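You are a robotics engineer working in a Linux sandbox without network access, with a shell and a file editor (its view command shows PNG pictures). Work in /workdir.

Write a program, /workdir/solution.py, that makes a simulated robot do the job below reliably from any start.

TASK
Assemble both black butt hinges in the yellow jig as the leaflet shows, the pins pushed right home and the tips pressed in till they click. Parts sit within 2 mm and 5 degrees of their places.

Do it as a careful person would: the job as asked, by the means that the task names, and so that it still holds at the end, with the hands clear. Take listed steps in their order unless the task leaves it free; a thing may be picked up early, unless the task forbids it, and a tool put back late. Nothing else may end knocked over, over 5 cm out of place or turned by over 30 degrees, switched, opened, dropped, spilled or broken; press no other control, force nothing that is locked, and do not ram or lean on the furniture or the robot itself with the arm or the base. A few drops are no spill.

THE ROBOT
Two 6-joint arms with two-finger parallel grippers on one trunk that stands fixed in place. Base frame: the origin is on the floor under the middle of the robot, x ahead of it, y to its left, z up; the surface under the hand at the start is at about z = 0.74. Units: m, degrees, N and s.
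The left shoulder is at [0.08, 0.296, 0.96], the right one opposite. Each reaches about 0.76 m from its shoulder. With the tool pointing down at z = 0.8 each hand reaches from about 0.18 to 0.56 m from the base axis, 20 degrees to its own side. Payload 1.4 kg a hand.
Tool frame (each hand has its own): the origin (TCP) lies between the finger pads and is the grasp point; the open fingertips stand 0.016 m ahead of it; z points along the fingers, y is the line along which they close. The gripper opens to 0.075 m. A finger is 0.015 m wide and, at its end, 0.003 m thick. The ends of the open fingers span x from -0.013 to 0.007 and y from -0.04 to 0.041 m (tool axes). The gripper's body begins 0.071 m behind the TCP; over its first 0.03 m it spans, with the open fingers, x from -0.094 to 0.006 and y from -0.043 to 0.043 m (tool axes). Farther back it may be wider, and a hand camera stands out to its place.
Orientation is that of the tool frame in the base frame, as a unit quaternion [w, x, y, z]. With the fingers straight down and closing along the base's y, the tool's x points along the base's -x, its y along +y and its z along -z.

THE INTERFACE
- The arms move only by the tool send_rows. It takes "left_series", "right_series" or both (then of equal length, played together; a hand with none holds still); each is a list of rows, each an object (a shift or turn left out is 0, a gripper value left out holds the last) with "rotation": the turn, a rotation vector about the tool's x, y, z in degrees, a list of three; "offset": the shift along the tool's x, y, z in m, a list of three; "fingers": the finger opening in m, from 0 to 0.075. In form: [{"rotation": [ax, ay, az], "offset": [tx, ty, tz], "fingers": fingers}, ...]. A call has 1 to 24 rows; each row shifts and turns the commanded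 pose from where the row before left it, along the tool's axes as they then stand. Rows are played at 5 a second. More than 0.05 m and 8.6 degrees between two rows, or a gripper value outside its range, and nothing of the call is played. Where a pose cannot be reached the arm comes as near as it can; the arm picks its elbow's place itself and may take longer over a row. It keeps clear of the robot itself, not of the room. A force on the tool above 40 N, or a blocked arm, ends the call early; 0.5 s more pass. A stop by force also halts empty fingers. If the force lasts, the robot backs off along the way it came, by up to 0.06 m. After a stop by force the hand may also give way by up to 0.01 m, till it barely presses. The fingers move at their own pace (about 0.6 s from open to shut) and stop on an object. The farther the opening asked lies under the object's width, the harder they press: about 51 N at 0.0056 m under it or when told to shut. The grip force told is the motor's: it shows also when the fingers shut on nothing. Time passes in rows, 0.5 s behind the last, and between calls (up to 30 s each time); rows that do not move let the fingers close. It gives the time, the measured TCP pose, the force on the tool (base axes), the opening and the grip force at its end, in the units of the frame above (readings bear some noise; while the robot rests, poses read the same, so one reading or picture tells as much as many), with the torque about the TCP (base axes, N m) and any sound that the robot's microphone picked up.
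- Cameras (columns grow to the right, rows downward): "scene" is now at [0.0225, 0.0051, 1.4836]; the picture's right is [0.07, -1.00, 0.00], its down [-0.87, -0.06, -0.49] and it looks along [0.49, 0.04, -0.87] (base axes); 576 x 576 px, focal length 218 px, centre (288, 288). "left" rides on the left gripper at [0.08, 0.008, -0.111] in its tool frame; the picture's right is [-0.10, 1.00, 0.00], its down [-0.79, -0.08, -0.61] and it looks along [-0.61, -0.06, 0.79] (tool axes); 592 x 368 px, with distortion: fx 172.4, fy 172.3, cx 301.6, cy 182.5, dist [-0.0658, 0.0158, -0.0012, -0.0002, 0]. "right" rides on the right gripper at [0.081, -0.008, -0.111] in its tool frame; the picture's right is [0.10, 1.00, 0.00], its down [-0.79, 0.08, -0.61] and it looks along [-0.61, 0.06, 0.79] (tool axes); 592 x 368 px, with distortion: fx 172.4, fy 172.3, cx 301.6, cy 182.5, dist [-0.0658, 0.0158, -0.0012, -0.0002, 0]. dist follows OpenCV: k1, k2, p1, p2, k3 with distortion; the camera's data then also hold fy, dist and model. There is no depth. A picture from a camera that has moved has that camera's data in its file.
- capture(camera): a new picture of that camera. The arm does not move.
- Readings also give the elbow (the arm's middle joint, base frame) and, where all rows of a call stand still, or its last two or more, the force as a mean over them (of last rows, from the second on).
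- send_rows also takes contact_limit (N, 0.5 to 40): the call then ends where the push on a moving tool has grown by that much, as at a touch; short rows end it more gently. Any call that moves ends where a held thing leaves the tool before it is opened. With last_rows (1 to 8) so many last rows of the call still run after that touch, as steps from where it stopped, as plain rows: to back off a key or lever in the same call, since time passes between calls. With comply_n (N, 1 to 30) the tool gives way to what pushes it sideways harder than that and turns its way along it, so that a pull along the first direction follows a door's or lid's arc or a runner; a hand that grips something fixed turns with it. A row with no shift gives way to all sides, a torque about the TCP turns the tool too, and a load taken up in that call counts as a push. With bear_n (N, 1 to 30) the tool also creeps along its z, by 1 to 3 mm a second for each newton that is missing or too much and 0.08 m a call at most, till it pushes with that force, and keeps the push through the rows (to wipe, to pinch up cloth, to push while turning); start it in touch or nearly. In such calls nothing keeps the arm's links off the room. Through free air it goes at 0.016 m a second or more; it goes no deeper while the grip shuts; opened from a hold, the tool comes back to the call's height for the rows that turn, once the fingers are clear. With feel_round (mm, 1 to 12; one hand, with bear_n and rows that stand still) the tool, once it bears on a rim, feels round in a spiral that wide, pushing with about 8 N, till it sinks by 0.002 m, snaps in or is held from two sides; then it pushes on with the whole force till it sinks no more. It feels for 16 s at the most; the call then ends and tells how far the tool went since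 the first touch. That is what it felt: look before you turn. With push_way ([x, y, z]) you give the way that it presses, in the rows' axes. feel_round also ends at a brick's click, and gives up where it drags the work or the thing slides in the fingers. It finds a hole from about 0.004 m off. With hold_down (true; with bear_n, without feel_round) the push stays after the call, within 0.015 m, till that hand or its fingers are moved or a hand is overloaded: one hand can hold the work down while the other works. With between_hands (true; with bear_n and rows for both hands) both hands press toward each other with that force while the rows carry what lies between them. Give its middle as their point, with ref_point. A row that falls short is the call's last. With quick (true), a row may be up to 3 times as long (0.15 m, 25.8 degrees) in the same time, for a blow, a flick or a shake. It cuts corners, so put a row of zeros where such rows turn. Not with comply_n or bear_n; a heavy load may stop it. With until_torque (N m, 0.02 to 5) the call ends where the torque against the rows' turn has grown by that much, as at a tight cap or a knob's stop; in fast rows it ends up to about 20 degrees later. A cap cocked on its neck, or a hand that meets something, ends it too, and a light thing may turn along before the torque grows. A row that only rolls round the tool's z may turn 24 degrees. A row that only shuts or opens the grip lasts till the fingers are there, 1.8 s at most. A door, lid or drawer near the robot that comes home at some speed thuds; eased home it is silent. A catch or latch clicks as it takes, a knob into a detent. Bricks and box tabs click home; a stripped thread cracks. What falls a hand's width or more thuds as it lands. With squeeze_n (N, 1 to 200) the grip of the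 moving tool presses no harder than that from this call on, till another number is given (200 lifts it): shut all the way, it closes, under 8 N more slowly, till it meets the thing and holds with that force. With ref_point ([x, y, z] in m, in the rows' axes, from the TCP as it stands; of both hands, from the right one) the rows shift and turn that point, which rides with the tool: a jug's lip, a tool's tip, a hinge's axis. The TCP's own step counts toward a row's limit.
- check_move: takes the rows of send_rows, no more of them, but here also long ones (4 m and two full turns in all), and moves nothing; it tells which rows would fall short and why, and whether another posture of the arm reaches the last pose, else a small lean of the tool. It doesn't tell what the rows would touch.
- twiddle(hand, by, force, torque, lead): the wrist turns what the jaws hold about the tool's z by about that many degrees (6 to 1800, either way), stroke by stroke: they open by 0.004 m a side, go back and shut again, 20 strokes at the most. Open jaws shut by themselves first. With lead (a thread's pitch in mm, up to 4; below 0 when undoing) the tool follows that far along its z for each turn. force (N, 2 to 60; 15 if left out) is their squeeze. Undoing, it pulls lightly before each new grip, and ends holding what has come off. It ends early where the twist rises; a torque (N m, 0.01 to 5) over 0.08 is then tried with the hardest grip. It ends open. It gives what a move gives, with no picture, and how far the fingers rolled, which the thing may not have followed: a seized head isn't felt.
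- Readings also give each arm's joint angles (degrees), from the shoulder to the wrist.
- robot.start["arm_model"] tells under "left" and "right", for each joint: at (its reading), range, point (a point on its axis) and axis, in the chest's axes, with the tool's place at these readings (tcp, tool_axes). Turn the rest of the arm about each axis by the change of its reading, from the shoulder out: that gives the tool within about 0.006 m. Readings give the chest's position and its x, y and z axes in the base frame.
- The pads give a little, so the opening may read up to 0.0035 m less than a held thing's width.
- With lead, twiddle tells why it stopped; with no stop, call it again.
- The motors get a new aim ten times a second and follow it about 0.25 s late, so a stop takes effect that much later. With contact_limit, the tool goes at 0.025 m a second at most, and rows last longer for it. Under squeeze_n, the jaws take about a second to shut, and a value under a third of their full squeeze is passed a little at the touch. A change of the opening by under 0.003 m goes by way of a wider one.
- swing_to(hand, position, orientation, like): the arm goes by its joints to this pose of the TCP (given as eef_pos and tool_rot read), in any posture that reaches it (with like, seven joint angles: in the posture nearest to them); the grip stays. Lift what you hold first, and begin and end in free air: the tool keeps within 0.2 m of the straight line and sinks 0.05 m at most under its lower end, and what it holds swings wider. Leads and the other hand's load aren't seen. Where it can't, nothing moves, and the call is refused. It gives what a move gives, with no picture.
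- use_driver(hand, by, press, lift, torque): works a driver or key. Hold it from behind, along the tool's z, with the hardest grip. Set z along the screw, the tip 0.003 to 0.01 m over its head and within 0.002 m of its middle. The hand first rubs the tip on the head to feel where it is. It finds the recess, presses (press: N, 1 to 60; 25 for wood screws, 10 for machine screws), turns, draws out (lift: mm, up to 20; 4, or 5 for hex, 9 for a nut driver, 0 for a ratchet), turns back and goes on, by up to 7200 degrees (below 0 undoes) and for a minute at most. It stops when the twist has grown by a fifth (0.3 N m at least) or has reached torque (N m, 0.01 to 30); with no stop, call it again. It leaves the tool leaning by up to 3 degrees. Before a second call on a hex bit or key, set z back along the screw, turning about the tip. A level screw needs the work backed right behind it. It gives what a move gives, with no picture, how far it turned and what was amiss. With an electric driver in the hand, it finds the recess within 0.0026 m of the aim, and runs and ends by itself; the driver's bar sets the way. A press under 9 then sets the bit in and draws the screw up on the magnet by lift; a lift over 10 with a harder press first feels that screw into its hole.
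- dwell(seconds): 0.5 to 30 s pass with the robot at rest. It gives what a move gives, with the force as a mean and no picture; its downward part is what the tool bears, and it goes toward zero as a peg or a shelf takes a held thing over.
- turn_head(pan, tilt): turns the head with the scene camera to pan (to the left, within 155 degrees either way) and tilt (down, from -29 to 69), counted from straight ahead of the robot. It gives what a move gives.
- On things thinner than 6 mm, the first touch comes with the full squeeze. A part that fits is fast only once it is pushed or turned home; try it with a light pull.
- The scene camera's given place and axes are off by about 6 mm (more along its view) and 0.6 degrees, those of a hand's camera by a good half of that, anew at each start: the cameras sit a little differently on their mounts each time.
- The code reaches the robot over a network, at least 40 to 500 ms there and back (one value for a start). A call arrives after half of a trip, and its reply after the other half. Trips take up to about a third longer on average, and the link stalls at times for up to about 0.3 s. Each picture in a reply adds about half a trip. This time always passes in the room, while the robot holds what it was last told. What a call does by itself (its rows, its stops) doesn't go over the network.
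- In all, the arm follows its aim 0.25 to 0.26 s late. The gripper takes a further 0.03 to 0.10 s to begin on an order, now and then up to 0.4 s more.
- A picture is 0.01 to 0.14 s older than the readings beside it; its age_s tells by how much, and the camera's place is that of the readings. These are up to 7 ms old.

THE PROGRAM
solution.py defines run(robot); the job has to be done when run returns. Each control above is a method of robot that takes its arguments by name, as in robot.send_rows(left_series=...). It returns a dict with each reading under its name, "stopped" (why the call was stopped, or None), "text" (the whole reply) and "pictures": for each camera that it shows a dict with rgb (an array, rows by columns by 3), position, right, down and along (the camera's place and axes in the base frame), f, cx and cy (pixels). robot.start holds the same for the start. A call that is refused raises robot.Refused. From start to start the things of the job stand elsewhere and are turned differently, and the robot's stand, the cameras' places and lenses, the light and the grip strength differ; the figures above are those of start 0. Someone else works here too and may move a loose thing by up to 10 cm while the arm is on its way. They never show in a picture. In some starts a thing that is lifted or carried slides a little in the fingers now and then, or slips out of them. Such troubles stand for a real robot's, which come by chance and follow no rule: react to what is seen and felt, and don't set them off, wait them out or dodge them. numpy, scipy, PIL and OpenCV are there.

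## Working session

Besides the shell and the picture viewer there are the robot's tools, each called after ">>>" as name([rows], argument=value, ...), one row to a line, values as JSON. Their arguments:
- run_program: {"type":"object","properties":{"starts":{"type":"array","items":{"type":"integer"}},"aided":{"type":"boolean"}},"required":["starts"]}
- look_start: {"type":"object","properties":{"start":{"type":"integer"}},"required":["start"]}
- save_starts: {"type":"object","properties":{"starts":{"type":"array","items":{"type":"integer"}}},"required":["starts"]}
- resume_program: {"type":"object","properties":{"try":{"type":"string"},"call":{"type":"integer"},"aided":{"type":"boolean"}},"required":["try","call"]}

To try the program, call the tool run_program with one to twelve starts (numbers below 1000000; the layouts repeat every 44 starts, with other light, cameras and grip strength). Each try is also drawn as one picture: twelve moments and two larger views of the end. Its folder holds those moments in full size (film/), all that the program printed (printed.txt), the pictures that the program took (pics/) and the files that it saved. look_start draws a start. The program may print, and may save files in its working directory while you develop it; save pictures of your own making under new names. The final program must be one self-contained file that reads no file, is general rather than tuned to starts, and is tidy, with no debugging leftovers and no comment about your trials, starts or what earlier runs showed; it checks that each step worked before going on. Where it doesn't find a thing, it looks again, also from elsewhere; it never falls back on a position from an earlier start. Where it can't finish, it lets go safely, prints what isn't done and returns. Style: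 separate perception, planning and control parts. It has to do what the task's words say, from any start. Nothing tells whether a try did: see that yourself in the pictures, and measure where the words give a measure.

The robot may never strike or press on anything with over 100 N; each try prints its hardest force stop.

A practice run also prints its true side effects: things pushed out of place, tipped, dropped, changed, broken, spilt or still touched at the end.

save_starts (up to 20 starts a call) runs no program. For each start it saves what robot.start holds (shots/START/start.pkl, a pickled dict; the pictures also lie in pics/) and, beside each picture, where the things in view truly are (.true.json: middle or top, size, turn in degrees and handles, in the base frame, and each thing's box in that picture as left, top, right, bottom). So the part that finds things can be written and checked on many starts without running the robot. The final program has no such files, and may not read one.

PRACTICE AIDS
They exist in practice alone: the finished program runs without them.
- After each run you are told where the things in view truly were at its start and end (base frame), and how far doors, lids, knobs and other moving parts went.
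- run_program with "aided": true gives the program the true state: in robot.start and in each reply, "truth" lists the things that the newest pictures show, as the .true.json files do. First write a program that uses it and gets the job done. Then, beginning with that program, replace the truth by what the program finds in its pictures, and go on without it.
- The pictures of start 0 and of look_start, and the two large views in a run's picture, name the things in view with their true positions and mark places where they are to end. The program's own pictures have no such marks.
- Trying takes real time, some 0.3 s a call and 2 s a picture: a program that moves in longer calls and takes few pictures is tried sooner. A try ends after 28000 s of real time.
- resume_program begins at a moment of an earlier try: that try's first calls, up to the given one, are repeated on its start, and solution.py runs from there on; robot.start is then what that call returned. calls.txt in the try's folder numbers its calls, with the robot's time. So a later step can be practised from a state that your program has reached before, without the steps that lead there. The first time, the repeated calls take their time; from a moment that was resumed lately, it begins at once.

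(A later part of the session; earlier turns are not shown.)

View /tmp/v1013.png

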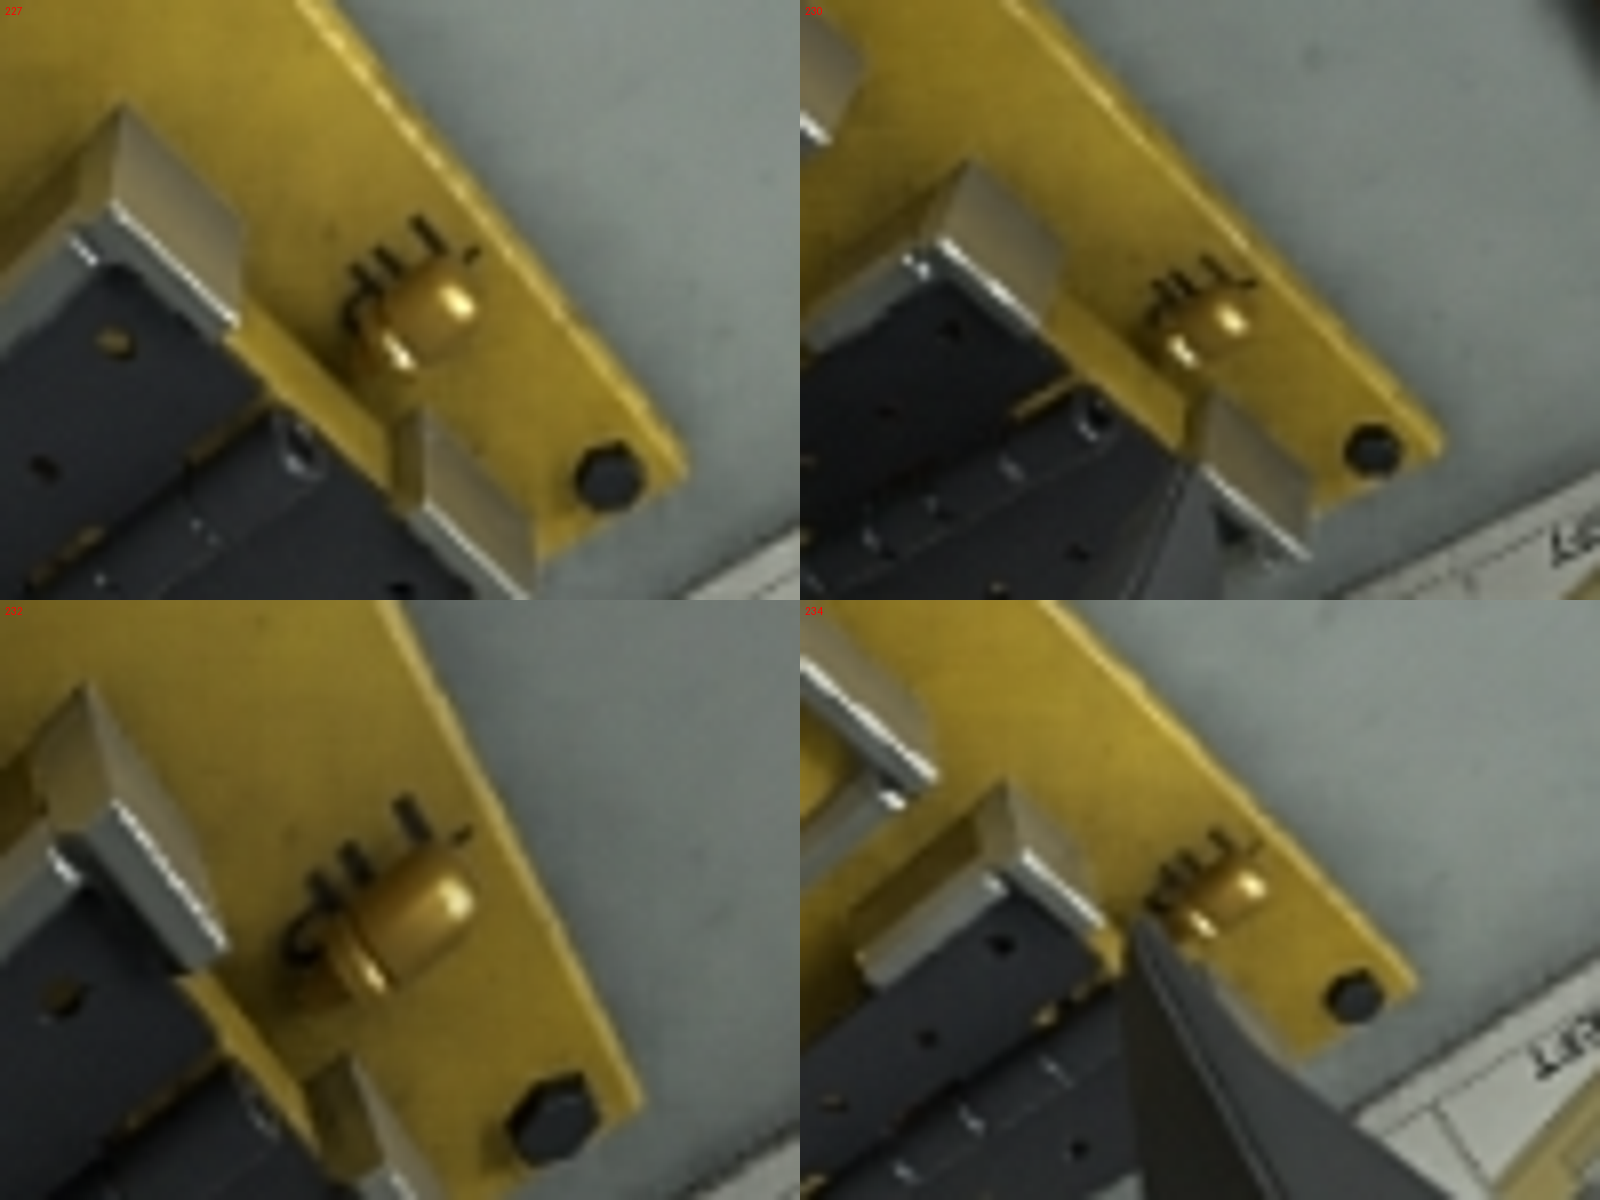

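```bash
cd /workdir; wc -l src/*; cat src/a_base.py src/b_shapes.py
```

```text
   90 src/a_base.py
  252 src/b_shapes.py
  180 src/c_vision.py
  397 src/d_fit.py
  276 src/e_plan.py
  178 src/f_control.py
  601 src/g_job.py
 1974 total
"""Assembles two butt hinges in their jig: for each nest two leaves, then the pin, then the tip.

The parts of this file, in order:
  geometry    rigid motions, and the shapes of the jig, the holders, the parts and the hand
  perception  the shapes are searched for in the pictures, and their edges fitted to them
  planning    the arm's kinematics and errors, and the choice of grips and viewpoints
  control     the moves of one arm
  the job     the steps of the leaflet, each with its check
"""
import copy
import itertools

import cv2
import numpy as np
from scipy.linalg import eigvalsh
from scipy.ndimage import binary_dilation, gaussian_filter1d, zoom
from scipy.optimize import linprog
from scipy.spatial import ConvexHull
from scipy.spatial.transform import Rotation

MM = 0.001
DEG = np.pi / 180
X, Y, Z = np.eye(3)


class Trouble(Exception):
    """A step did not go as planned."""


class Blocked(Trouble):
    """The arm stopped because it could not follow its command."""


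class OutOfReach(Trouble):
    """The arm cannot take up a pose."""


# ======================================================================================
# Geometry: rigid motions (4 x 4 matrices; a twist is a shift followed by a rotation vector)
# ======================================================================================

def unit(v):
    v = np.asarray(v, float)
    return v / np.maximum(np.linalg.norm(v, axis=-1, keepdims=True), 1e-12)


def rot(vector):
    return cv2.Rodrigues(np.asarray(vector, float))[0]


def rot_vector(matrix):
    return Rotation.from_matrix(matrix).as_rotvec()


def pose(position=(0, 0, 0), axes=None):
    out = np.eye(4)
    out[:3, 3] = position
    if axes is not None:
        out[:3, :3] = axes
    return out


def inverse(a):
    return pose(-a[:3, :3].T @ a[:3, 3], a[:3, :3].T)


def apply(a, points):
    return np.asarray(points, float) @ a[:3, :3].T + a[:3, 3]


def shifted(a, shift):
    return pose(a[:3, 3] + shift, a[:3, :3])


def twisted(a, twist):
    """The pose shifted, and turned about its own origin, along the outer axes."""
    return pose(a[:3, 3] + twist[:3], rot(twist[3:]) @ a[:3, :3])


def turned_about(a, point, vector):
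    return pose(point, rot(vector)) @ shifted(a, -np.asarray(point))


def twist_between(a, b):
    return np.r_[b[:3, 3] - a[:3, 3], rot_vector(b[:3, :3] @ a[:3, :3].T)]


def spread(shifts, turns, axes=np.eye(3)):
    """Root of a twist's covariance, from its deviations in mm and degrees along the given axes."""
    return np.kron(np.eye(2), axes) * np.r_[np.ones(3) * shifts * MM, np.ones(3) * turns * DEG]


# ======================================================================================
# Geometry: the shapes, made of convex pieces (sizes in mm; a hinge's axis runs along y)
# ======================================================================================

TABLE_Z = 0.74
TABLE, YELLOW, SHADED, MIRRORED, STEEL, BLACK, WOOD, BRASS, HIDDEN = range(9)

KNUCKLE_RADIUS = 6.5 * MM
KNUCKLE_PITCH = 20.25 * MM
HINGE_HALF_LENGTH = 50 * MM
PLATE_THICKNESS = 3 * MM
HEAD_LENGTH = 16.5 * MM
PIN_LENGTH = 92 * MM
STEM_LENGTH = 6.5 * MM
NESTS = np.array([(55, 0, 30.5), (-65, 0, 30.5)]) * MM      # hinge axes in the jig, far nest first

# A finger's outline as its camera sees it, in tool axes; y counts outward from the gap.
FINGER_OUTLINE = np.array([(-36.9, 1.25, -20), (-6.3, -0.25, 13.85), (5.15, 0.15, 15.8), (5.9, 2.75, 16),
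                           (6.15, 7.6, -11.7), (6.55, 22.35, -48)]) * MM


class Solid:
    """A convex piece of a body, in one paint."""

    def __init__(self, corners, paint):
        self.corners, self.paint = np.asarray(corners, float) * MM, paint
        hull = ConvexHull(self.corners)
        keys = np.round(hull.equations * [1, 1, 1, 10], 4) + 0.0
        _, first, face = np.unique(keys, axis=0, return_index=True, return_inverse=True)
        face = face.ravel()
        self.planes, self.volume = hull.equations[first], hull.volume
        edges = np.array([(*np.delete(hull.simplices[i], k), face[i], face[j])
                          for i, around in enumerate(hull.neighbors) for k, j in enumerate(around)
                          if face[i] < face[j]])
        self.ends, self.faces = edges[:, :2], edges[:, 2:]
        self.centre = (self.corners.min(0) + self.corners.max(0)) / 2
        self.radius = np.linalg.norm(self.corners - self.centre, axis=1).max()

    def hit(self, eyes, rays):
        """Which rays meet the solid, how far from their eyes, and the normals of the faces met."""
        to_centre = self.centre - eyes
        along = np.sum(rays * to_centre, axis=1)
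        near = np.flatnonzero((np.sum(to_centre ** 2, axis=1) - along ** 2 < self.radius ** 2)
                              & (along > -self.radius))
        slope = rays[near] @ self.planes[:, :3].T
        slope[slope == 0] = 1e-12
        reach = -self.heights(eyes[near] if len(eyes) > 1 else eyes) / slope
        enter = np.where(slope < 0, reach, 0)
        met = enter.max(axis=1) < np.where(slope > 0, reach, np.inf).min(axis=1)
        return near[met], enter[met].max(axis=1), self.planes[enter[met].argmax(axis=1), :3]

    def heights(self, points):
        """How far the points lie outside each face."""
        return points @ self.planes[:, :3].T + self.planes[:, 3]


class Body:
    """A rigid thing and where it is thought to be."""

    def __init__(self, name, shape, place):
        self.name, self.shape, self.pose = name, shape, place

    def at(self, place):
        return Body(self.name, self.shape, place)

    def corners(self):
        return apply(self.pose, np.concatenate([solid.corners for solid in self.shape]))

    def centre(self):
        """The centre of mass."""
        return apply(self.pose, np.average([solid.centre for solid in self.shape], axis=0,
                                           weights=[solid.volume for solid in self.shape]))

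    def distances(self, points):
        """About how far the points lie from the body; below zero inside it."""
        own = apply(inverse(self.pose), points)
        return np.min([solid.heights(own).max(axis=1) for solid in self.shape], axis=0)


def cast(eyes, rays, bodies):
    """Depth, paint and normal of what each ray meets first; the table lies behind all."""
    eyes = np.atleast_2d(eyes)
    depth = np.where(rays[:, 2] < 0, (TABLE_Z - eyes[:, 2]) / np.minimum(rays[:, 2], -1e-9), np.inf)
    paint, normals = np.full(len(rays), TABLE), np.tile(Z, (len(rays), 1))
    for body in bodies:
        own_eyes, own_rays = apply(inverse(body.pose), eyes), rays @ body.pose[:3, :3]
        for solid in body.shape:
            met, reach, faces = solid.hit(own_eyes, own_rays)
            front = reach < depth[met]
            met = met[front]
            depth[met], paint[met], normals[met] = reach[front], solid.paint, faces[front] @ body.pose[:3, :3].T
    return depth, paint, normals


def render(eye, rays, bodies):
    """Depth and look along each ray: upright yellow faces lie in shade, and steel mirrors the yellow."""
    depth, paint, normals = cast(eye, rays, bodies)
    paint[(paint == YELLOW) & (normals[:, 2] < 0.5)] = SHADED
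    steel = np.flatnonzero((paint == STEEL) & (normals[:, 2] < 0.9))
    if len(steel):
        rays, normals = rays[steel], normals[steel]
        bounced = rays - 2 * normals * np.sum(rays * normals, axis=1, keepdims=True)
        beyond = cast(eye + rays * depth[steel, None] + 0.01 * MM * normals, bounced, bodies)[1]
        paint[steel[beyond == YELLOW]] = MIRRORED
    return depth, paint


def box(xs, ys, zs, paint):
    return Solid(list(itertools.product(xs, ys, zs)), paint)


def round_piece(profile, paint):
    """A piece turned about y, from (y, radius) pairs."""
    angles = (np.arange(20) + 0.5) * np.pi / 10
    return Solid([(1.006 * r * np.cos(a), y, 1.006 * r * np.sin(a)) for y, r in profile for a in angles], paint)


def bolt(x, y, radius, zs, sides):
    angles = np.arange(sides) * 2 * np.pi / sides
    return Solid([(x + radius * np.cos(a), y + radius * np.sin(a), z) for z in zs for a in angles], BLACK)


def board(half_x, half_y):
    """The wooden foot of a holder, screwed down at two corners."""
    return [box((-half_x, half_x), (-half_y, half_y), (0, 7.45), WOOD),
            *(bolt(s * (half_x - 7.5), -s * (half_y - 7.6), 4.4, (7.45, 8.45), 12) for s in (-1, 1))]


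def slab(middle, half, zs):
    """A yellow block with bevelled top edges."""
    return Solid([(*(middle + corner * (np.array(half) - inset)), z)
                  for corner in np.array([(1, 1), (1, -1), (-1, 1), (-1, -1)])
                  for inset, z in ((0, zs[0]), (0, zs[1] - 0.6), (0.6, zs[1]))], YELLOW)


def jig_shape():
    def wall(foot, top, flare):
        return [(0, foot), (0, top - 4.3), (flare, top), (7.3, top), (7.3, foot)]

    shape = [slab((0, 0), (119.9, 85.85), (1.6, 8))]
    shape += [bolt(x, y, 6.2, (8, 13), 6) for x in (-108.6, 108.6) for y in (-74.8, 74.8)]
    for middle, side in itertools.product((60.1, -59.9), (-1, 1)):
        shape.append(slab((middle, side * 33.7), (48.85, 16.2), (8, 24)))
        for end, inner in ((1, 16), (-1, 26.2)):
            shape.append(Solid([(middle + end * (41.7 + out), side * y, z)
                                for out, z in wall(24, 31, 2.35) for y in (18.9, 49.5)], STEEL))
            shape.append(Solid([(middle + end * x, side * (50.75 + out), z)
                                for out, z in wall(8, 32.15, 2.7) for x in (inner, 49)], STEEL))
    return shape


def tray_shape():
    return board(84.7, 134.5) + [box((-71.5, 66), (middle + side * 18.8, middle + side * 44.2), (7.45, 18), WOOD)
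                                 for middle in (-67, 67) for side in (-1, 1)]


def pin_rack_shape():
    return board(44.7, 65.7) + [box((x - 4, x + 4), (y - 4, y + 4), (7.45, 21.3), WOOD)
                                for x in (-24, 24) for y in (-30, 38)]


def tip_rack_shape():
    return board(21.6, 54.7) + [box((-4, 4), (y - 7, y + 7), (7.45, 17), WOOD) for y in (-28, 28)]


def leaf_shape(width, knuckles):
    """The plate, which runs to x = width, then the knuckles, then the webs that join them."""
    inner, spans = np.copysign(7.8, width), [(20.3 * k - 9.35, 20.3 * k + 9.35) for k in knuckles]
    return [box((inner, width), (-50, 50), (-6.5, -3.35), BLACK),
            *(round_piece([(y, 6.15) for y in span], BLACK) for span in spans),
            *(box((0, inner), span, (-6.5, -3.35), BLACK) for span in spans)]


def button_shape(way, length, taper):
    """A pin or a tip: its origin is at the shoulder, and its shank runs the given way along y."""
    return [round_piece([(0, 6.4), (-way * 12.4, 6.4), (-way * 15, 5.2), (-way * 16.2, 2.6)], BRASS),
            round_piece([(0, 2.8), (way * (length - taper), 2.8), (way * length, 1.3)], BRASS)]


def hand_shape(gap, margin=0.0):
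    """The fingers and the gripper's body, grown by a margin."""
    def section(z, back, inner, outer, side):
        return [(x, side * (gap / 2 / MM + y), z) for x in (back - 1.4 * margin, 6.1 + margin)
                for y in (inner - margin, outer + margin)]

    levels = [(16 + margin, -4.4, 0, 2.8), (-11.7, -29.4, 0.9, 7.6), (-66, -78, 2.5, 30)]
    fingers = [Solid(section(*low, side) + section(*high, side), HIDDEN)
               for side in (-1, 1) for low, high in zip(levels, levels[1:])]
    half = gap / 2 / MM + 30 + margin
    return fingers + [box((-100, 7 + margin), (-half, half), (-80, -65 + margin), HIDDEN),
                      box((-100, 10 + margin), (-37 - margin, 37 + margin), (-200, -72 + margin), HIDDEN)]


JIG, TRAY, PIN_RACK, TIP_RACK = "jig", "leaf tray", "pin rack", "tip rack"
LEAF3, LEAF2, PIN, TIP = "three-knuckle leaf", "two-knuckle leaf", "pin", "tip"
SHADE = "shade under the knuckles"
SHAPES = {JIG: jig_shape(), TRAY: tray_shape(), PIN_RACK: pin_rack_shape(), TIP_RACK: tip_rack_shape(),
          LEAF3: leaf_shape(46.2, (-2, 0, 2)), LEAF2: leaf_shape(-35.65, (-1, 1)),
          PIN: button_shape(1, 91.7, 5), TIP: button_shape(-1, 6, 2.3),
          SHADE: [box((-9, 9), (-50, 50), (-6.6, -6.3), HIDDEN)]}
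LEAVES = (LEAF3, LEAF2)

# The screw holes of a leaf, the two next to its knuckles first.
SCREW_HOLES = {name: np.array([(x, side * y, -4.3) for x, y in ((inner, 13.1), (outer, 39.1)) for side in (1, -1)]) * MM
               for name, inner, outer in ((LEAF3, 30.2, 37.1), (LEAF2, -19.8, -26.5))}

# Each kind of part has a holder, with two slots.
HOLDERS = {LEAF3: TRAY, LEAF2: TRAY, PIN: PIN_RACK, TIP: TIP_RACK}
SLOTS = {LEAF3: [(21.8, -67, 24.5), (21.8, 67, 24.5)], LEAF2: [(-25.5, -67, 24.5), (-25.5, 67, 24.5)],
         PIN: [(-24, -40, 24.3), (24, -40, 24.3)], TIP: [(0, -35, 23.3), (0, 21, 23.3)]}

# The space behind the jig, where the leaflet leans back; the hands keep out of it.
LEAFLET_SPACE = [Solid([(x, y, z) for z in (0, 270) for x in (125 + 0.3 * z, 450) for y in (-350, 350)], HIDDEN)]


def body_of(name, place):
    return Body(name, SHAPES[name], place)


def underside(name):
    """Points on which a part can rest, in its own axes."""
    corners = np.concatenate([solid.corners for solid in SHAPES[name]])
    low, high = corners.min(axis=0) + 0.3 * MM, corners.max(axis=0) - 0.3 * MM
    xs = np.linspace(low[0], high[0], 12) if name in LEAVES else [0]
    below = np.array([(x, y, -0.02) for x in xs for y in np.linspace(low[1], high[1], 30)])
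    depth = cast(below, np.tile(Z, (len(below), 1)), [body_of(name, pose())])[0]
    return (below + depth[:, None].clip(0, 1) * Z)[depth < 1]


UNDERSIDES = {name: underside(name) for name in HOLDERS}


def rested(name, place, scene):
    """The part at that spot, lowered and tilted till it rests on what lies under it.

    A pin or tip is taken to tip over an edge only where its centre lies well beyond it.
    """
    body = body_of(name, place)
    roll, poise = (0.25, 0) if name in LEAVES else (0, 2.5 * MM)
    for _ in range(4):
        points, centre = apply(body.pose, UNDERSIDES[name]), body.centre()
        gaps = cast(points + 0.1 * Z, np.tile(-Z, (len(points), 1)), scene)[0] - 0.1
        axes = np.kron([[1], [-1]], unit(body.pose[:3, :2].T * [1, 1, 0]))
        rises = np.column_stack([np.ones(len(points)), *(np.cross(axis, points - centre)[:, 2] for axis in axes)])
        move = linprog([1] + 4 * [poise], -rises, gaps, bounds=[(None, None)] + 2 * [(0, 0.25), (0, roll)]).x
        turn = move[1:] @ axes
        body.pose = shifted(turned_about(body.pose, centre, turn), move[0] * Z)
        if np.linalg.norm(turn) < 0.5 * DEG:
            break
    return body
```

```bash
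cd /workdir; cat src/c_vision.py
```

```text
# ======================================================================================
# Perception: pictures, and the edges of the known shapes in them
# ======================================================================================

# Lightness and warmth of each paint, against the table's.
PAINT_LOOK = np.array([(0, 0), (0.03, 0.66), (-0.07, 0.73), (-0.02, 0.48), (0.04, 0.02), (-0.15, -0.03), (0, 0.33),
                       (0.06, 0.6), (0, 0)])
YELLOWNESS = (0.5, 0.5, -1)     # weights of red, green and blue
EDGE_BIAS = 0.15                # pixels by which blur and gleam may shift a whole edge


class Picture:
    """A picture with its lens; pose is the camera's place, first as read and then as fitted."""

    def __init__(self, shot):
        self.focal = np.array([shot["f"], shot.get("fy", shot["f"])], float)
        self.centre = np.array([shot["cx"], shot["cy"]], float) - 0.5
        self.dist = np.array(shot.get("dist", np.zeros(5)), float)
        axes = Rotation.from_matrix(np.column_stack([shot["right"], shot["down"], shot["along"]])).as_matrix()
        self.pose = pose(shot["position"], axes)
        self.rgb = balance(np.asarray(shot["rgb"], np.float32))
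        self.size = np.array(self.rgb.shape[1::-1])
        self.look = appearance(cv2.GaussianBlur(self.rgb, (0, 0), 0.6))

    def project(self, points):
        local = (points - self.pose[:3, 3]) @ self.pose[:3, :3]
        flat = np.clip(local[..., :2] / np.maximum(local[..., 2:], 1e-3), -3, 3)
        x, y = flat[..., 0], flat[..., 1]
        k1, k2, p1, p2, k3 = self.dist
        r2 = x * x + y * y
        radial = 1 + r2 * (k1 + r2 * (k2 + r2 * k3))
        bent = np.stack([x * radial + 2 * p1 * x * y + p2 * (r2 + 2 * x * x),
                         y * radial + 2 * p2 * x * y + p1 * (r2 + 2 * y * y)], -1)
        return bent * self.focal + self.centre

    def rays(self, pixels):
        flat = (np.asarray(pixels, float).reshape(-1, 1, 2) - self.centre) / self.focal
        if len(flat):
            flat = cv2.undistortPointsIter(flat, np.eye(3), self.dist, None, None, (cv2.TERM_CRITERIA_COUNT, 12, 0))
        return unit(np.c_[flat[:, 0], np.ones(len(flat))]) @ self.pose[:3, :3].T

    def on_level(self, pixels, height):
        rays, eye = self.rays(pixels), self.pose[:3, 3]
        return eye + rays * ((height - eye[2]) / np.minimum(rays[:, 2], -1e-3))[:, None]

    def shows(self, pixels, margin=3):
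        return np.all((pixels > margin) & (pixels < self.size - 1 - margin), axis=-1)


def balance(rgb):
    """Takes out the colour cast; most of what the cameras see is grey."""
    pixels = rgb[::4, ::4].reshape(-1, 3) + 1
    light = pixels.max(axis=1)
    pixels = pixels[(light >= min(40, np.median(light))) & (light <= max(235, np.median(light)))]
    tints = pixels / pixels.mean(axis=1, keepdims=True)
    grey = np.median(tints, axis=0)
    for _ in range(2):
        off = np.abs(tints / grey - 1).max(axis=1)
        grey = np.median(tints[off <= max(0.2, off.min())], axis=0)
    return rgb / grey


def appearance(rgb):
    """Lightness and warmth (yellow against blue) of each pixel; warmth hardly changes in shadow."""
    warm = (0.65 * rgb[..., 0] + 0.35 * rgb[..., 1]) + 8
    return np.stack([0.25 * np.log(warm), 1 - (rgb[..., 2] + 8) / warm], -1).astype(np.float32)


def sample(image, pixels):
    pixels = pixels.astype(np.float32)
    return cv2.remap(image, pixels[..., 0], pixels[..., 1], cv2.INTER_CUBIC, borderMode=cv2.BORDER_REPLICATE)


def profiles(image, pixels, across, offsets):
    """The image along a short line across each edge point, smoothed a little along the edge."""
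    spots = pixels[:, None] + across[:, None] * offsets[:, None]
    along = (across[:, ::-1] * [1, -1])[:, None]
    return sum(sample(image, spots + k * along) for k in (-1, 0, 1)) / 3


def edge_offsets(rgb, pixels, across):
    """How far across from each point the colour is halfway between the edge's two sides."""
    offsets = np.arange(-2.5, 2.6, 0.25)
    colours = profiles(rgb, pixels, across, offsets)
    colours = colours - 0.6 * colours.mean(axis=2, keepdims=True)
    change = unit(colours[:, -4] - colours[:, 3])
    middles = offsets[1:] - 0.125
    slope = np.maximum(np.einsum("nkc,nc->nk", np.diff(colours, axis=1), change), 0)
    slope = slope ** 2 * np.exp(-0.5 * (middles / 2.0) ** 2) + 1e-9
    return slope @ middles / slope.sum(axis=1)


def edge_slopes(picture, points, across, pivot):
    """Pixels that edge points move across their edges, for a twist about a pivot."""
    pixels = picture.project(points)
    by_shift = np.stack([np.sum((picture.project(points + 1e-5 * axis) - pixels) * across, axis=1)
                         for axis in np.eye(3)], 1) / 1e-5
    return np.c_[by_shift, np.cross(points - pivot, by_shift)]


class Outline:
    """Points on those edges of a body where the picture should change from one paint to another."""

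    def __init__(self, picture, body, scene, spacing=3.0):
        eye = picture.pose[:3, 3]
        own_eye = apply(inverse(body.pose), eye)
        segments = []
        for solid in body.shape:
            front = (solid.heights(own_eye) > 0)[solid.faces]
            shown = front.any(axis=1) if solid.paint in (YELLOW, STEEL) else front[:, 0] != front[:, 1]
            segments.append(solid.corners[solid.ends[shown]])
        segments = np.concatenate(segments)
        ends = picture.project(apply(body.pose, segments))
        length = np.minimum(np.linalg.norm(ends[:, 1] - ends[:, 0], axis=1), 600)
        count = np.maximum(np.round(length / spacing), 1).astype(int)
        which = np.repeat(np.arange(len(count)), count)
        share = (np.arange(len(which)) - np.repeat(np.cumsum(count) - count, count) + 0.5) / count[which]
        run = segments[which, 1] - segments[which, 0]
        points = segments[which, 0] + share[:, None] * run
        placed = apply(body.pose, points)
        pixels = picture.project(placed)
        along = unit(picture.project(apply(body.pose, points + 1e-4 * unit(run))) - pixels)
        across = along[:, ::-1] * [1, -1]
        keep = np.flatnonzero(picture.shows(pixels) & ((placed - eye) @ picture.pose[:3, 2] > 0.02))

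        sides = pixels[keep, None] + across[keep, None] * np.array([-1.5, -0.3, 0.3, 1.5])[:, None]
        depth, paint = render(eye, picture.rays(sides), scene)
        depth, paint = depth.reshape(-1, 4), paint.reshape(-1, 4)
        step = PAINT_LOOK[paint[:, 2]] - PAINT_LOOK[paint[:, 1]]
        good = ((depth[:, 1:3].max(axis=1) > np.linalg.norm(placed[keep] - eye, axis=1) - 2.5 * MM)
                & (paint[:, 0] == paint[:, 1]) & (paint[:, 2] == paint[:, 3])
                & (np.linalg.norm(step, axis=1) > 0.05) & np.all(paint != HIDDEN, axis=1))
        keep = keep[good]
        self.body, self.points, self.across = body, points[keep], across[keep]
        self.step, self.paints = step[good], paint[good, 1:3]
        self.weight = np.minimum(length / count / spacing, 1)[which][keep]
        self.on_edge = (np.unique(which[keep])[:, None] == which[keep]).astype(float)

    def pixels(self, picture):
        return picture.project(apply(self.body.pose, self.points))

    def response(self, picture, reach):
        """How well the picture steps in the expected way, at half pixels across each edge point."""
        offsets = np.arange(-reach - 1, reach + 1.1, 0.5)
        look = profiles(picture.look, self.pixels(picture), self.across, offsets)
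        slope = np.einsum("nkc,nc->nk", look[:, 4:] - look[:, :-4], self.step)
        return offsets[2:-2], slope / np.sum(self.step ** 2, axis=1, keepdims=True)

    def match(self, picture, reach):
        """Finds the edge next to each point; sets where it lies and how clear it is."""
        self.found = self.pixels(picture)
        self.clear = np.zeros(len(self.points))
        if not len(self.points):
            return
        offsets, response = self.response(picture, reach)
        middle = response[:, 1:-1]
        peaks = np.where((middle >= response[:, :-2]) & (middle > response[:, 2:]), middle, 0)
        best = np.argmax(np.minimum(peaks, 0.6) * np.exp(-0.5 * (offsets[1:-1] / reach) ** 2), axis=1)
        self.clear = np.clip((peaks[np.arange(len(best)), best] - 0.08) / 0.25, 0, 1)
        found = self.found + self.across * offsets[1:-1][best, None]
        self.found = found + self.across * edge_offsets(picture.rgb, found, self.across)[:, None]

    def misses(self, picture):
        return np.sum((self.found - self.pixels(picture)) * self.across, axis=1)

    def gradient(self, picture, pivot):
        return edge_slopes(picture, apply(self.body.pose, self.points), self.across, pivot)

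    def weighted(self, rows, weights):
        """The rows weighted for least squares, given that all points of a straight edge share one error."""
        shared = (self.on_edge * weights) @ rows / (self.on_edge @ weights + EDGE_BIAS ** -2)[:, None]
        return (rows - self.on_edge.T @ shared) * weights[:, None]

    def confirmed(self, picture):
        """The share of the outline that the picture confirms, in the directions in which it is least and most."""
        good = self.clear * (np.abs(self.misses(picture)) < 1.0)
        weighted = self.across.T * self.weight
        return eigvalsh((weighted * good) @ self.across + 0.4 * np.eye(2), weighted @ self.across + np.eye(2))
```

```bash
cd /workdir; cat src/d_fit.py
```

```text
# ======================================================================================
# Perception: fitting the camera's pose and the parts' poses to a picture
# ======================================================================================

class Unknown:
    """A body whose pose a fit may change, by a twist about a pivot with a known spread."""

    def __init__(self, body, root, pivot=None, held=False):
        self.body, self.root, self.held = body, root, held
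        self.mean = body.pose
        self.pivot = body.pose[:3, 3] if pivot is None else pivot
        self.steps = np.zeros(6)

    def motion(self):
        twist = self.root @ self.steps
        return shifted(turned_about(pose(), self.pivot, twist[3:]), twist[:3])


def lying(body, shift=1.5, turn=1.5):
    """A thing at rest that may have moved by about so many mm and degrees; a tilted one may also sink or rock."""
    if body.pose[2, 2] > np.cos(1 * DEG):
        return Unknown(body, spread(np.array([shift, shift, 0.05]), np.array([0.03, 0.03, turn])))
    sink, roll = (0.6 * shift, turn) if body.name in LEAVES else (0.15 * shift, 0.01)
    root = spread(np.array([shift, shift, sink]), np.array([turn, roll, turn]), body.pose[:3, :3])
    return Unknown(body, root, body.centre())


def in_hand(part, tool, doubt):
    """A held part may have slid and swivelled between the pads.

    A pin or tip seldom slides, and the camera, which looks along it, could not tell a slide along its axis.
    """
    across, along = tool[:3, 1], part.pose[:3, 1]
    axes = np.column_stack([across, along, np.cross(across, along)])
    pivot = part.pose[:3, 3] + along * ((apply(tool, (0, 0, 12 * MM)) - part.pose[:3, 3]) @ along)
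    shifts = (0.3, 1.2 * doubt, 1.2 * doubt) if part.name in LEAVES else (0.3, 0.1, 3 if doubt > 2 else 0.2)
    turns = {PIN: (0.3, 0.01, 0.5), TIP: (1.0, 0.01, 0.5)}.get(part.name, (2.0 * doubt, 2.0 * doubt, 0.5))
    return Unknown(part, spread(np.array(shifts), np.array(turns), axes), pivot, held=True)


class View:
    """One picture, with the hand (or head) that took it."""

    def __init__(self, picture, carrier, mount, scene, unknowns):
        self.picture, self.carrier, self.mount = picture, carrier, mount
        self.scene = scene + [carrier.body]
        self.unknowns, self.outlines = unknowns, {}
        self.covariance = carrier.root @ carrier.root.T
        self.update()

    def update(self):
        carried = self.carrier.motion()
        self.carrier.body.pose = carried @ self.carrier.mean
        self.picture.pose = self.carrier.body.pose @ self.mount
        for unknown in self.unknowns:
            unknown.body.pose = (carried if unknown.held else pose()) @ unknown.motion() @ unknown.mean

    def slopes(self, outline, unknown):
        """Pixels that the outline moves across itself for each step of an unknown."""
        pivot = apply(unknown.body.pose @ inverse(unknown.mean), unknown.pivot)
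        slopes = outline.gradient(self.picture, pivot) @ unknown.root
        return -slopes if unknown is self.carrier else slopes

    def search(self, unknown, bodies):
        """Tries many poses of an unknown, so that the fit begins at the right edges."""
        outlines = [Outline(self.picture, body, self.scene, 4.0) for body in bodies]
        outlines = [outline for outline in outlines if len(outline.points)]
        if not outlines:
            return
        slopes = np.concatenate([self.slopes(outline, unknown) for outline in outlines])
        blur = np.percentile(np.linalg.norm(slopes, axis=1), 80)
        if blur < 0.8:
            return
        reach = int(min(4 * blur + 2, 45))
        response = np.concatenate([np.clip(outline.response(self.picture, reach)[1], 0, 0.5) * outline.weight[:, None]
                                   for outline in outlines]).astype(np.float32)
        random = np.random.default_rng(len(slopes))
        mean, scatter = np.zeros(6), 1.5 * np.eye(6)
        for width in np.geomspace(np.clip(0.6 * blur, 1.2, 6), 1.2, 5):
            smooth = np.pad(cv2.GaussianBlur(response, (0, 0), sigmaX=width, sigmaY=0.01), ((0, 0), (1, 1)))
            trials = random.multivariate_normal(mean, scatter, 1500)
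            cells = np.clip((2 * (trials @ slopes.T + reach) + 1.5).astype(int), 0, smooth.shape[1] - 1)
            scores = (smooth[np.arange(len(slopes)), cells].sum(axis=1)
                      - 0.1 * np.sum((trials + unknown.steps) ** 2, axis=1))
            best = trials[np.argsort(-scores)[:50]]
            mean, scatter = best.mean(axis=0), 1.5 * np.cov(best.T)
        unknown.steps = unknown.steps + best[0]
        self.update()

    def refine(self, bodies, reaches):
        """Least squares on the edges of the bodies, for the camera and all unknowns together."""
        unknowns = [self.carrier] + self.unknowns
        for reach in reaches:
            self.outlines = {body: Outline(self.picture, body, self.scene) for body in bodies}
            for outline in self.outlines.values():
                outline.match(self.picture, reach)
            for _ in range(3):
                normal = np.eye(6 * len(unknowns))
                pull = -np.concatenate([unknown.steps for unknown in unknowns])
                for body, outline in self.outlines.items():
                    own = [unknown for unknown in unknowns if unknown.body is body]
                    moving = own if own and own[0].held else own + [self.carrier]
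                    rows = np.hstack([self.slopes(outline, unknown) if unknown in moving
                                      else np.zeros((len(outline.points), 6)) for unknown in unknowns])
                    misses = outline.misses(self.picture)
                    weights = outline.weight * outline.clear / ((0.3 * reach) ** 2 + misses ** 2)
                    weighted = outline.weighted(rows, weights)
                    normal += rows.T @ weighted
                    pull += misses @ weighted
                for unknown, step in zip(unknowns, np.linalg.solve(normal, pull).reshape(-1, 6)):
                    unknown.steps = unknown.steps + step
                self.update()
            self.covariance = self.carrier.root @ np.linalg.inv(normal)[:6, :6] @ self.carrier.root.T

    def register(self, bodies):
        """Finds the camera's pose from bodies whose poses are known; tells how well the picture agrees."""
        self.search(self.carrier, bodies)
        self.refine(bodies, (4, 3, 2))
        sizes = [self.size(body) for body in bodies]
        return np.average([self.support(body) for body in bodies], weights=sizes) if sum(sizes) > 20 else 1

    def fit(self, anchors=()):
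        """Finds the unknowns, and refines the camera's pose on the anchors."""
        for unknown in self.unknowns:
            self.search(unknown, [unknown.body])
        self.refine([*anchors, *(unknown.body for unknown in self.unknowns)], (3, 2, 2))
        return self

    def with_part(self, body, shift, turn):
        """The view, its camera taken as known, with one more body fitted into it."""
        steady = Unknown(self.carrier.body, np.zeros((6, 6)))
        return View(self.picture, steady, self.mount, self.scene[:-1] + [body], [lying(body, shift, turn)]).fit()

    def support(self, body, best=False):
        """The share of the body's outline that the picture confirms, in its worst direction or its best."""
        return self.outlines[body].confirmed(self.picture)[int(best)]

    def size(self, body):
        """How much of the body's outline the picture should show."""
        return self.outlines[body].weight.sum()


def colours_along(picture, points, across):
    """The colours of a narrow strip around each point."""
    return sample(picture.rgb, picture.project(points[:, None] + np.linspace(-2, 2, 9)[:, None] * MM * across))


def with_point_seen(view, pin):
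    """A held pin's pose, swivelled about its head till its point lies where the brass ends in the picture."""
    picture, hand = view.picture, view.carrier.body
    head, across = apply(pin.pose, -HEAD_LENGTH / 2 * Y), hand.pose[:3, 1] * np.sign(hand.pose[:3, 1] @ pin.pose[:3, 0])
    poses = [turned_about(pin.pose, head, angle * across) for angle in np.arange(-8, 12.1, 0.25) * DEG]
    rims = np.array([apply(place, PIN_LENGTH * Y) + 1.5 * MM * place[:3, 2] for place in poses])
    brass = colours_along(picture, rims, across).mean(axis=1) @ (1, 0, -0.72)
    end = np.argmin(gaussian_filter1d(brass, 3, order=1, mode="nearest"))
    eye = picture.pose[:3, 3]
    hidden = cast(eye, unit(rims - eye), [Body("hand", hand.shape[4:], hand.pose)])[1] == HIDDEN
    return pin.pose if hidden[:end + 3].any() else poses[end]


def shank_shows(picture, pin, start):
    """Whether a held pin's shank is to be seen from so far behind its shoulder on; poses are in the tool frame."""
    points = apply(pin, np.linspace(start, PIN_LENGTH - 3 * MM, 20)[:, None] * Y)
    return np.median(appearance(colours_along(picture, points, Y))[..., 1].mean(axis=1)) > 0.09


def hole_offsets(picture, leaf):
    """How far from their places the jig's yellow shows through a leaf's screw holes; infinite where it does not."""
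    steps = np.arange(-4.5, 4.6, 0.25) * MM
    patch = np.stack(np.broadcast_arrays(steps[:, None], steps, 0), -1)
    offsets = []
    for hole in SCREW_HOLES[leaf.name]:
        yellow = sample(picture.rgb, picture.project(apply(leaf.pose, hole + patch))) @ YELLOWNESS
        yellow = cv2.GaussianBlur(yellow - np.median(yellow), (0, 0), 2)
        peak = yellow.max()
        offsets.append(patch[yellow > 0.5 * peak].mean(axis=0) if peak > 3 + 3 * np.median(np.abs(yellow))
                       else np.full(3, np.inf))
    return np.array(offsets)


def head_gap(picture, seat, outward):
    """How far from its seat a head begins: there the hinge's top turns from black to brass."""
    toward = unit(np.cross(np.cross(outward, picture.pose[:3, 3] - seat), outward))
    ring = np.array([rot(angle * outward) @ toward for angle in np.linspace(-40, 40, 11) * DEG]) * KNUCKLE_RADIUS
    along = np.arange(-30, 25, 0.25) * MM
    colours = sample(picture.rgb, picture.project(seat + along[:, None, None] * outward + ring)).mean(axis=1)
    warm = np.convolve(appearance(colours)[:, 1] > 0.3, np.ones(20), "valid")[10:] == 20
    if not warm.any():
        raise Trouble("the hinge's end is not to be seen")
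    around = slice(np.argmax(warm), np.argmax(warm) + 21)
    yellow = np.maximum.accumulate(colours[around] @ YELLOWNESS)
    return np.interp((yellow[0] + yellow[-1]) / 2, yellow, along[around])


def calibrate(mount, shots):
    """Where a camera truly sits on its hand, from the fingers' outline in (picture, gap) pairs."""
    shares = np.concatenate([k + (np.arange(count) + 0.5) / count for k, count in enumerate((16, 3, 2, 8, 12))])

    def outline(gap, ahead=0.0):
        one = np.stack([np.interp(shares + ahead, np.arange(6), column) for column in FINGER_OUTLINE.T], 1)
        return np.r_[one + gap / 2 * Y, (one + gap / 2 * Y) * [1, -1, 1]]

    shifts = np.array(list(itertools.product(np.arange(-12, 12.1, 1.2), repeat=3))) * MM
    scores = -0.05 * np.sum((shifts / (4 * MM)) ** 2, axis=1)
    for picture, gap in shots:
        picture.pose = mount
        light = np.log(picture.rgb + 10)
        edges = np.linalg.norm(np.dstack([cv2.Sobel(light, -1, *way) / 8 for way in ((1, 0), (0, 1))]), axis=2)
        edges = cv2.GaussianBlur(np.minimum(edges, 0.1), (0, 0), 0.8)
        scores = scores + sample(edges, picture.project(outline(gap) - shifts[:, None])).sum(axis=1)

    root = spread(3.5, 0.35)
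    steps = np.linalg.solve(root, np.r_[shifts[np.argmax(scores)], 0, 0, 0])
    confirmed = []
    for reach in (3, 2, 2, 1.5, 1.5):
        normal, pull, confirmed = np.eye(6), -steps, []
        for picture, gap in shots:
            picture.pose = twisted(mount, root @ steps)
            points = outline(gap)
            pixels = picture.project(points)
            across = unit(picture.project(outline(gap, 0.01)) - pixels)[:, ::-1] * [1, -1]
            offsets = np.arange(-reach - 0.75, reach + 0.8, 0.25)
            light = np.log(np.maximum(profiles(picture.rgb, pixels, across, offsets), 0) + 10)
            contrast, offsets = np.linalg.norm(light[:, 6:] - light[:, :-6], axis=2), offsets[3:-3]
            nearness = np.exp(-0.5 * (offsets / reach) ** 2)
            best = np.argmax(np.minimum(contrast, 0.3 + 0.05 * contrast) * nearness, axis=1)
            misses = offsets[best] + edge_offsets(picture.rgb, pixels + across * offsets[best, None], across)
            clear = np.clip((contrast[np.arange(len(best)), best] - 0.08) / 0.2, 0, 1)
            rows = -edge_slopes(picture, points, across, picture.pose[:3, 3]) @ root
            weights = clear / ((0.25 * reach) ** 2 + misses ** 2)
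            normal += rows.T @ (rows * weights[:, None])
            pull = pull + rows.T @ (weights * misses)
            confirmed.append(clear * (np.abs(misses) < 0.6))
        steps = steps + np.linalg.solve(normal, pull)
    if np.max(confirmed, axis=0).mean() < 0.6:
        raise Trouble("a hand camera does not show its fingers clearly")
    return twisted(mount, root @ steps)


# ======================================================================================
# Perception: searching a picture for a kind of thing
# ======================================================================================

SEARCH_SPAN = 0.17      # loose parts are looked for this far around a spot


def ramp(value, low, high):
    return np.clip((value - low) / (high - low), 0, 1)


def evidence(picture, paint, bare=False):
    """For each pixel, how much it looks like the paint; on the bare table a little warmth is enough for brass."""
    light, warmth = picture.look[..., 0], picture.look[..., 1]
    if paint == WOOD:
        return ramp(warmth, 0.05, 0.15) * ramp(warmth, 0.6, 0.5)
    if paint == BLACK:
        around = cv2.morphologyEx(cv2.medianBlur(light, 5), cv2.MORPH_CLOSE, np.ones((91, 91), np.uint8))
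        return ramp(around - light, 0.03, 0.1) * ramp(warmth, 0.2, 0.08)
    gleam = ramp(light - cv2.blur(light, (25, 25)), 0.05, 0.1) * ramp(warmth, 0.1, 0.2) if paint == BRASS else 0
    return np.maximum(ramp(warmth + 0.22 * bare, 0.42, 0.55), gleam)


def top_view(shape, turn, cell, size):
    image = np.zeros((size, size), np.uint8)
    for solid in shape:
        corners = (solid.corners @ rot(turn * Z).T)[:, :2] / cell + size // 2
        cv2.fillConvexPoly(image, cv2.convexHull(np.round(16 * corners[:, ::-1]).astype(np.int32)), 255, cv2.LINE_AA, 4)
    return image.astype(np.float32) / 255


def likely_places(picture, field, shape, level, middle, span, turns, cell, count, rounds=1):
    """Poses at which the shape, seen from above, covers the most evidence and has the least around it.

    Each round gives up to count poses, and leaves the next one only the evidence that its best does not explain.
    """
    steps = np.arange(-span, span, cell)
    grid = np.stack(np.broadcast_arrays(middle[0] + steps[:, None], middle[1] + steps, level), -1)
    pixels = picture.project(grid)
    flat = sample(field.astype(np.float32), pixels) * picture.shows(pixels, 0)
    extent = np.abs(np.concatenate([solid.corners for solid in shape])[:, :2]).max(axis=0)
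    size = 2 * int(np.linalg.norm(extent) / cell) + 11
    kernels, places = [], []
    for turn in turns:
        inside = top_view(shape, turn, cell, size)
        ring = cv2.dilate(inside, np.ones((7, 7), np.uint8)) - inside
        kernels.append(inside / inside.sum() - 0.7 * ring / ring.sum())
    for _ in range(rounds):
        scores = [cv2.filter2D(flat, -1, kernel, borderType=cv2.BORDER_CONSTANT) for kernel in kernels]
        scores, best_turn = np.max(scores, axis=0), np.argmax(scores, axis=0)
        for rank in range(count):
            at = np.unravel_index(np.argmax(scores), scores.shape)
            if scores[at] < 0.15:
                break
            places.append(pose(grid[at], rot(turns[best_turn[at]] * Z)))
            scores[np.linalg.norm(grid - grid[at], axis=-1) < 6 * cell] = 0
            if rank == 0:
                flat[Body("guess", shape, places[-1]).distances(grid.reshape(-1, 3)).reshape(flat.shape) < 3 * cell] = 0
    return places


def find_fixtures(picture):
    """The jig and the three holders, from a picture of the head camera."""
    fixtures = {}
    head = Unknown(Body("head", [], picture.pose), np.zeros((6, 6)))
    rows, columns = np.indices(picture.rgb.shape[:2])
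    ground = picture.on_level(np.c_[columns.ravel(), rows.ravel()], TABLE_Z + 7 * MM)
    free = np.ones(rows.shape, bool)
    for name, paint in ((JIG, YELLOW), (TRAY, WOOD), (PIN_RACK, WOOD), (TIP_RACK, WOOD)):
        found = []
        for place in likely_places(picture, evidence(picture, paint) * free, SHAPES[name][:1], TABLE_Z + 10 * MM,
                                   (0.4, 0.0), 0.7, np.arange(-30, 31, 5) * DEG, 4 * MM, 5):
            body = body_of(name, shifted(place, -10 * MM * Z))
            view = View(picture, head, pose(), [*fixtures.values(), body], [lying(body, 6, 3)]).fit()
            apart = all(other.distances(body.corners()).min() > 10 * MM for other in fixtures.values())
            if apart and view.support(body) > 0.33:
                found.append((view.support(body) * view.size(body), body))
        if not found:
            raise Trouble(f"the {name} is not to be seen")
        body = fixtures[name] = max(found, key=lambda pair: pair[0])[1]
        for known in (body, Body("leaflet", LEAFLET_SPACE, fixtures[JIG].pose)):
            free &= (known.distances(ground) > 25 * MM).reshape(free.shape)
    return fixtures


def resting_choices(picture, guess, scene):
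    """The ways in which a part can rest so that the picture shows it where the guess lies."""
    seen, choices = picture.project(guess.centre()), []
    for level in TABLE_Z + np.array([22, 5, 13, 30, 38]) * MM:
        body = rested(guess.name, shifted(guess.pose, picture.on_level(seen, level)[0] - guess.centre()), scene)
        if abs(body.centre()[2] - level) < 6 * MM:
            body.pose = shifted(body.pose, picture.on_level(seen, body.centre()[2])[0] - body.centre())
            if all(np.abs(body.corners() - other.corners()).max() > 3 * MM for other in choices):
                choices.append(body)
    return choices


def within_span(part, spot, margin=0.0):
    return np.abs(part.centre() - spot).max() < SEARCH_SPAN + margin


class PartSearch:
    """Looks for loose parts of one paint in a view whose camera is registered."""

    def __init__(self, view, paint, leaflet):
        self.view, self.picture, self.scene = view, view.picture, view.scene[:-1]
        rows, columns = np.mgrid[1:self.picture.size[1]:3, 1:self.picture.size[0]:3]
        rays = self.picture.rays(np.c_[columns.ravel(), rows.ravel()])
        paints = cast(self.picture.pose[:3, 3], rays, view.scene + [leaflet])[1]
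        paints = cv2.resize(paints.reshape(rows.shape).astype(np.uint8), tuple(self.picture.size),
                            interpolation=cv2.INTER_NEAREST)
        alike = np.isin(paints, (HIDDEN, BLACK) if paint == BLACK else (HIDDEN, YELLOW, BRASS))
        self.open = ~binary_dilation(alike, np.ones((3, 3)))
        bare = ~binary_dilation(paints != TABLE, np.ones((9, 9)))
        self.field = evidence(self.picture, paint, bare) * self.open

    def silhouette(self, body, pieces=None):
        mask = np.zeros(self.field.shape, np.uint8)
        for solid in body.shape[:pieces]:
            pixels = self.picture.project(apply(body.pose, solid.corners))
            cv2.fillConvexPoly(mask, cv2.convexHull(np.round(16 * pixels).astype(np.int32)), 1, cv2.LINE_8, 4)
        return mask > 0

    def merit(self, body, shift, turn):
        """Fits a part into the view; tells how much its edges and its area speak for it, or against it."""
        trial = self.view.with_part(body, shift, turn * (3 if body.name == TIP else 1))
        area, head = self.silhouette(body) & self.open, self.silhouette(body, 1)
        if body.name == PIN and self.field[head].sum() <= 0.3 * head.sum():
            return -1       # without its head, a pin could lie either way round
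        edges = trial.outlines[body].confirmed(self.picture) @ (0.7, 0.3)
        return (trial.size(body) * (edges + self.field[area].sum() / max(area.sum(), 1) - 1.05)
                - 0.5 * np.sum(trial.unknowns[0].steps ** 2))

    def candidates(self, names, middle, expected):
        """The (merit, part) pairs that may explain the picture; the expected parts are favoured."""
        trials = [(body.at(body.pose), slack) for body in expected for slack in (0.4, 2)]
        found = [(1.5 * self.merit(body, slack, 0.75 * slack), body) for body, slack in trials]
        for name in names:
            for place in likely_places(self.picture, self.field, SHAPES[name], TABLE_Z + 16 * MM, middle,
                                       SEARCH_SPAN + 70 * MM, np.arange(0, 360, 6) * DEG, 2 * MM, 3, rounds=4):
                for body in resting_choices(self.picture, body_of(name, place), self.scene):
                    found.append((self.merit(body, 3.5, 4), body))
                    body = rested(name, body.pose, self.scene)
                    found.append((self.merit(body, 1.5, 2), body))
        return [(merit, body) for merit, body in found if merit > 0]

    def best(self, candidates):
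        """The best of the candidates, without those that would cover the same pixels."""
        parts, taken = [], np.zeros(self.field.shape, bool)
        for merit, body in sorted(candidates, key=lambda pair: -pair[0]):
            area = self.silhouette(body)
            if merit > (12 if body.name in LEAVES else 1) and taken[area].mean() < 0.25:
                parts.append(body)
                taken |= area
        return parts
```

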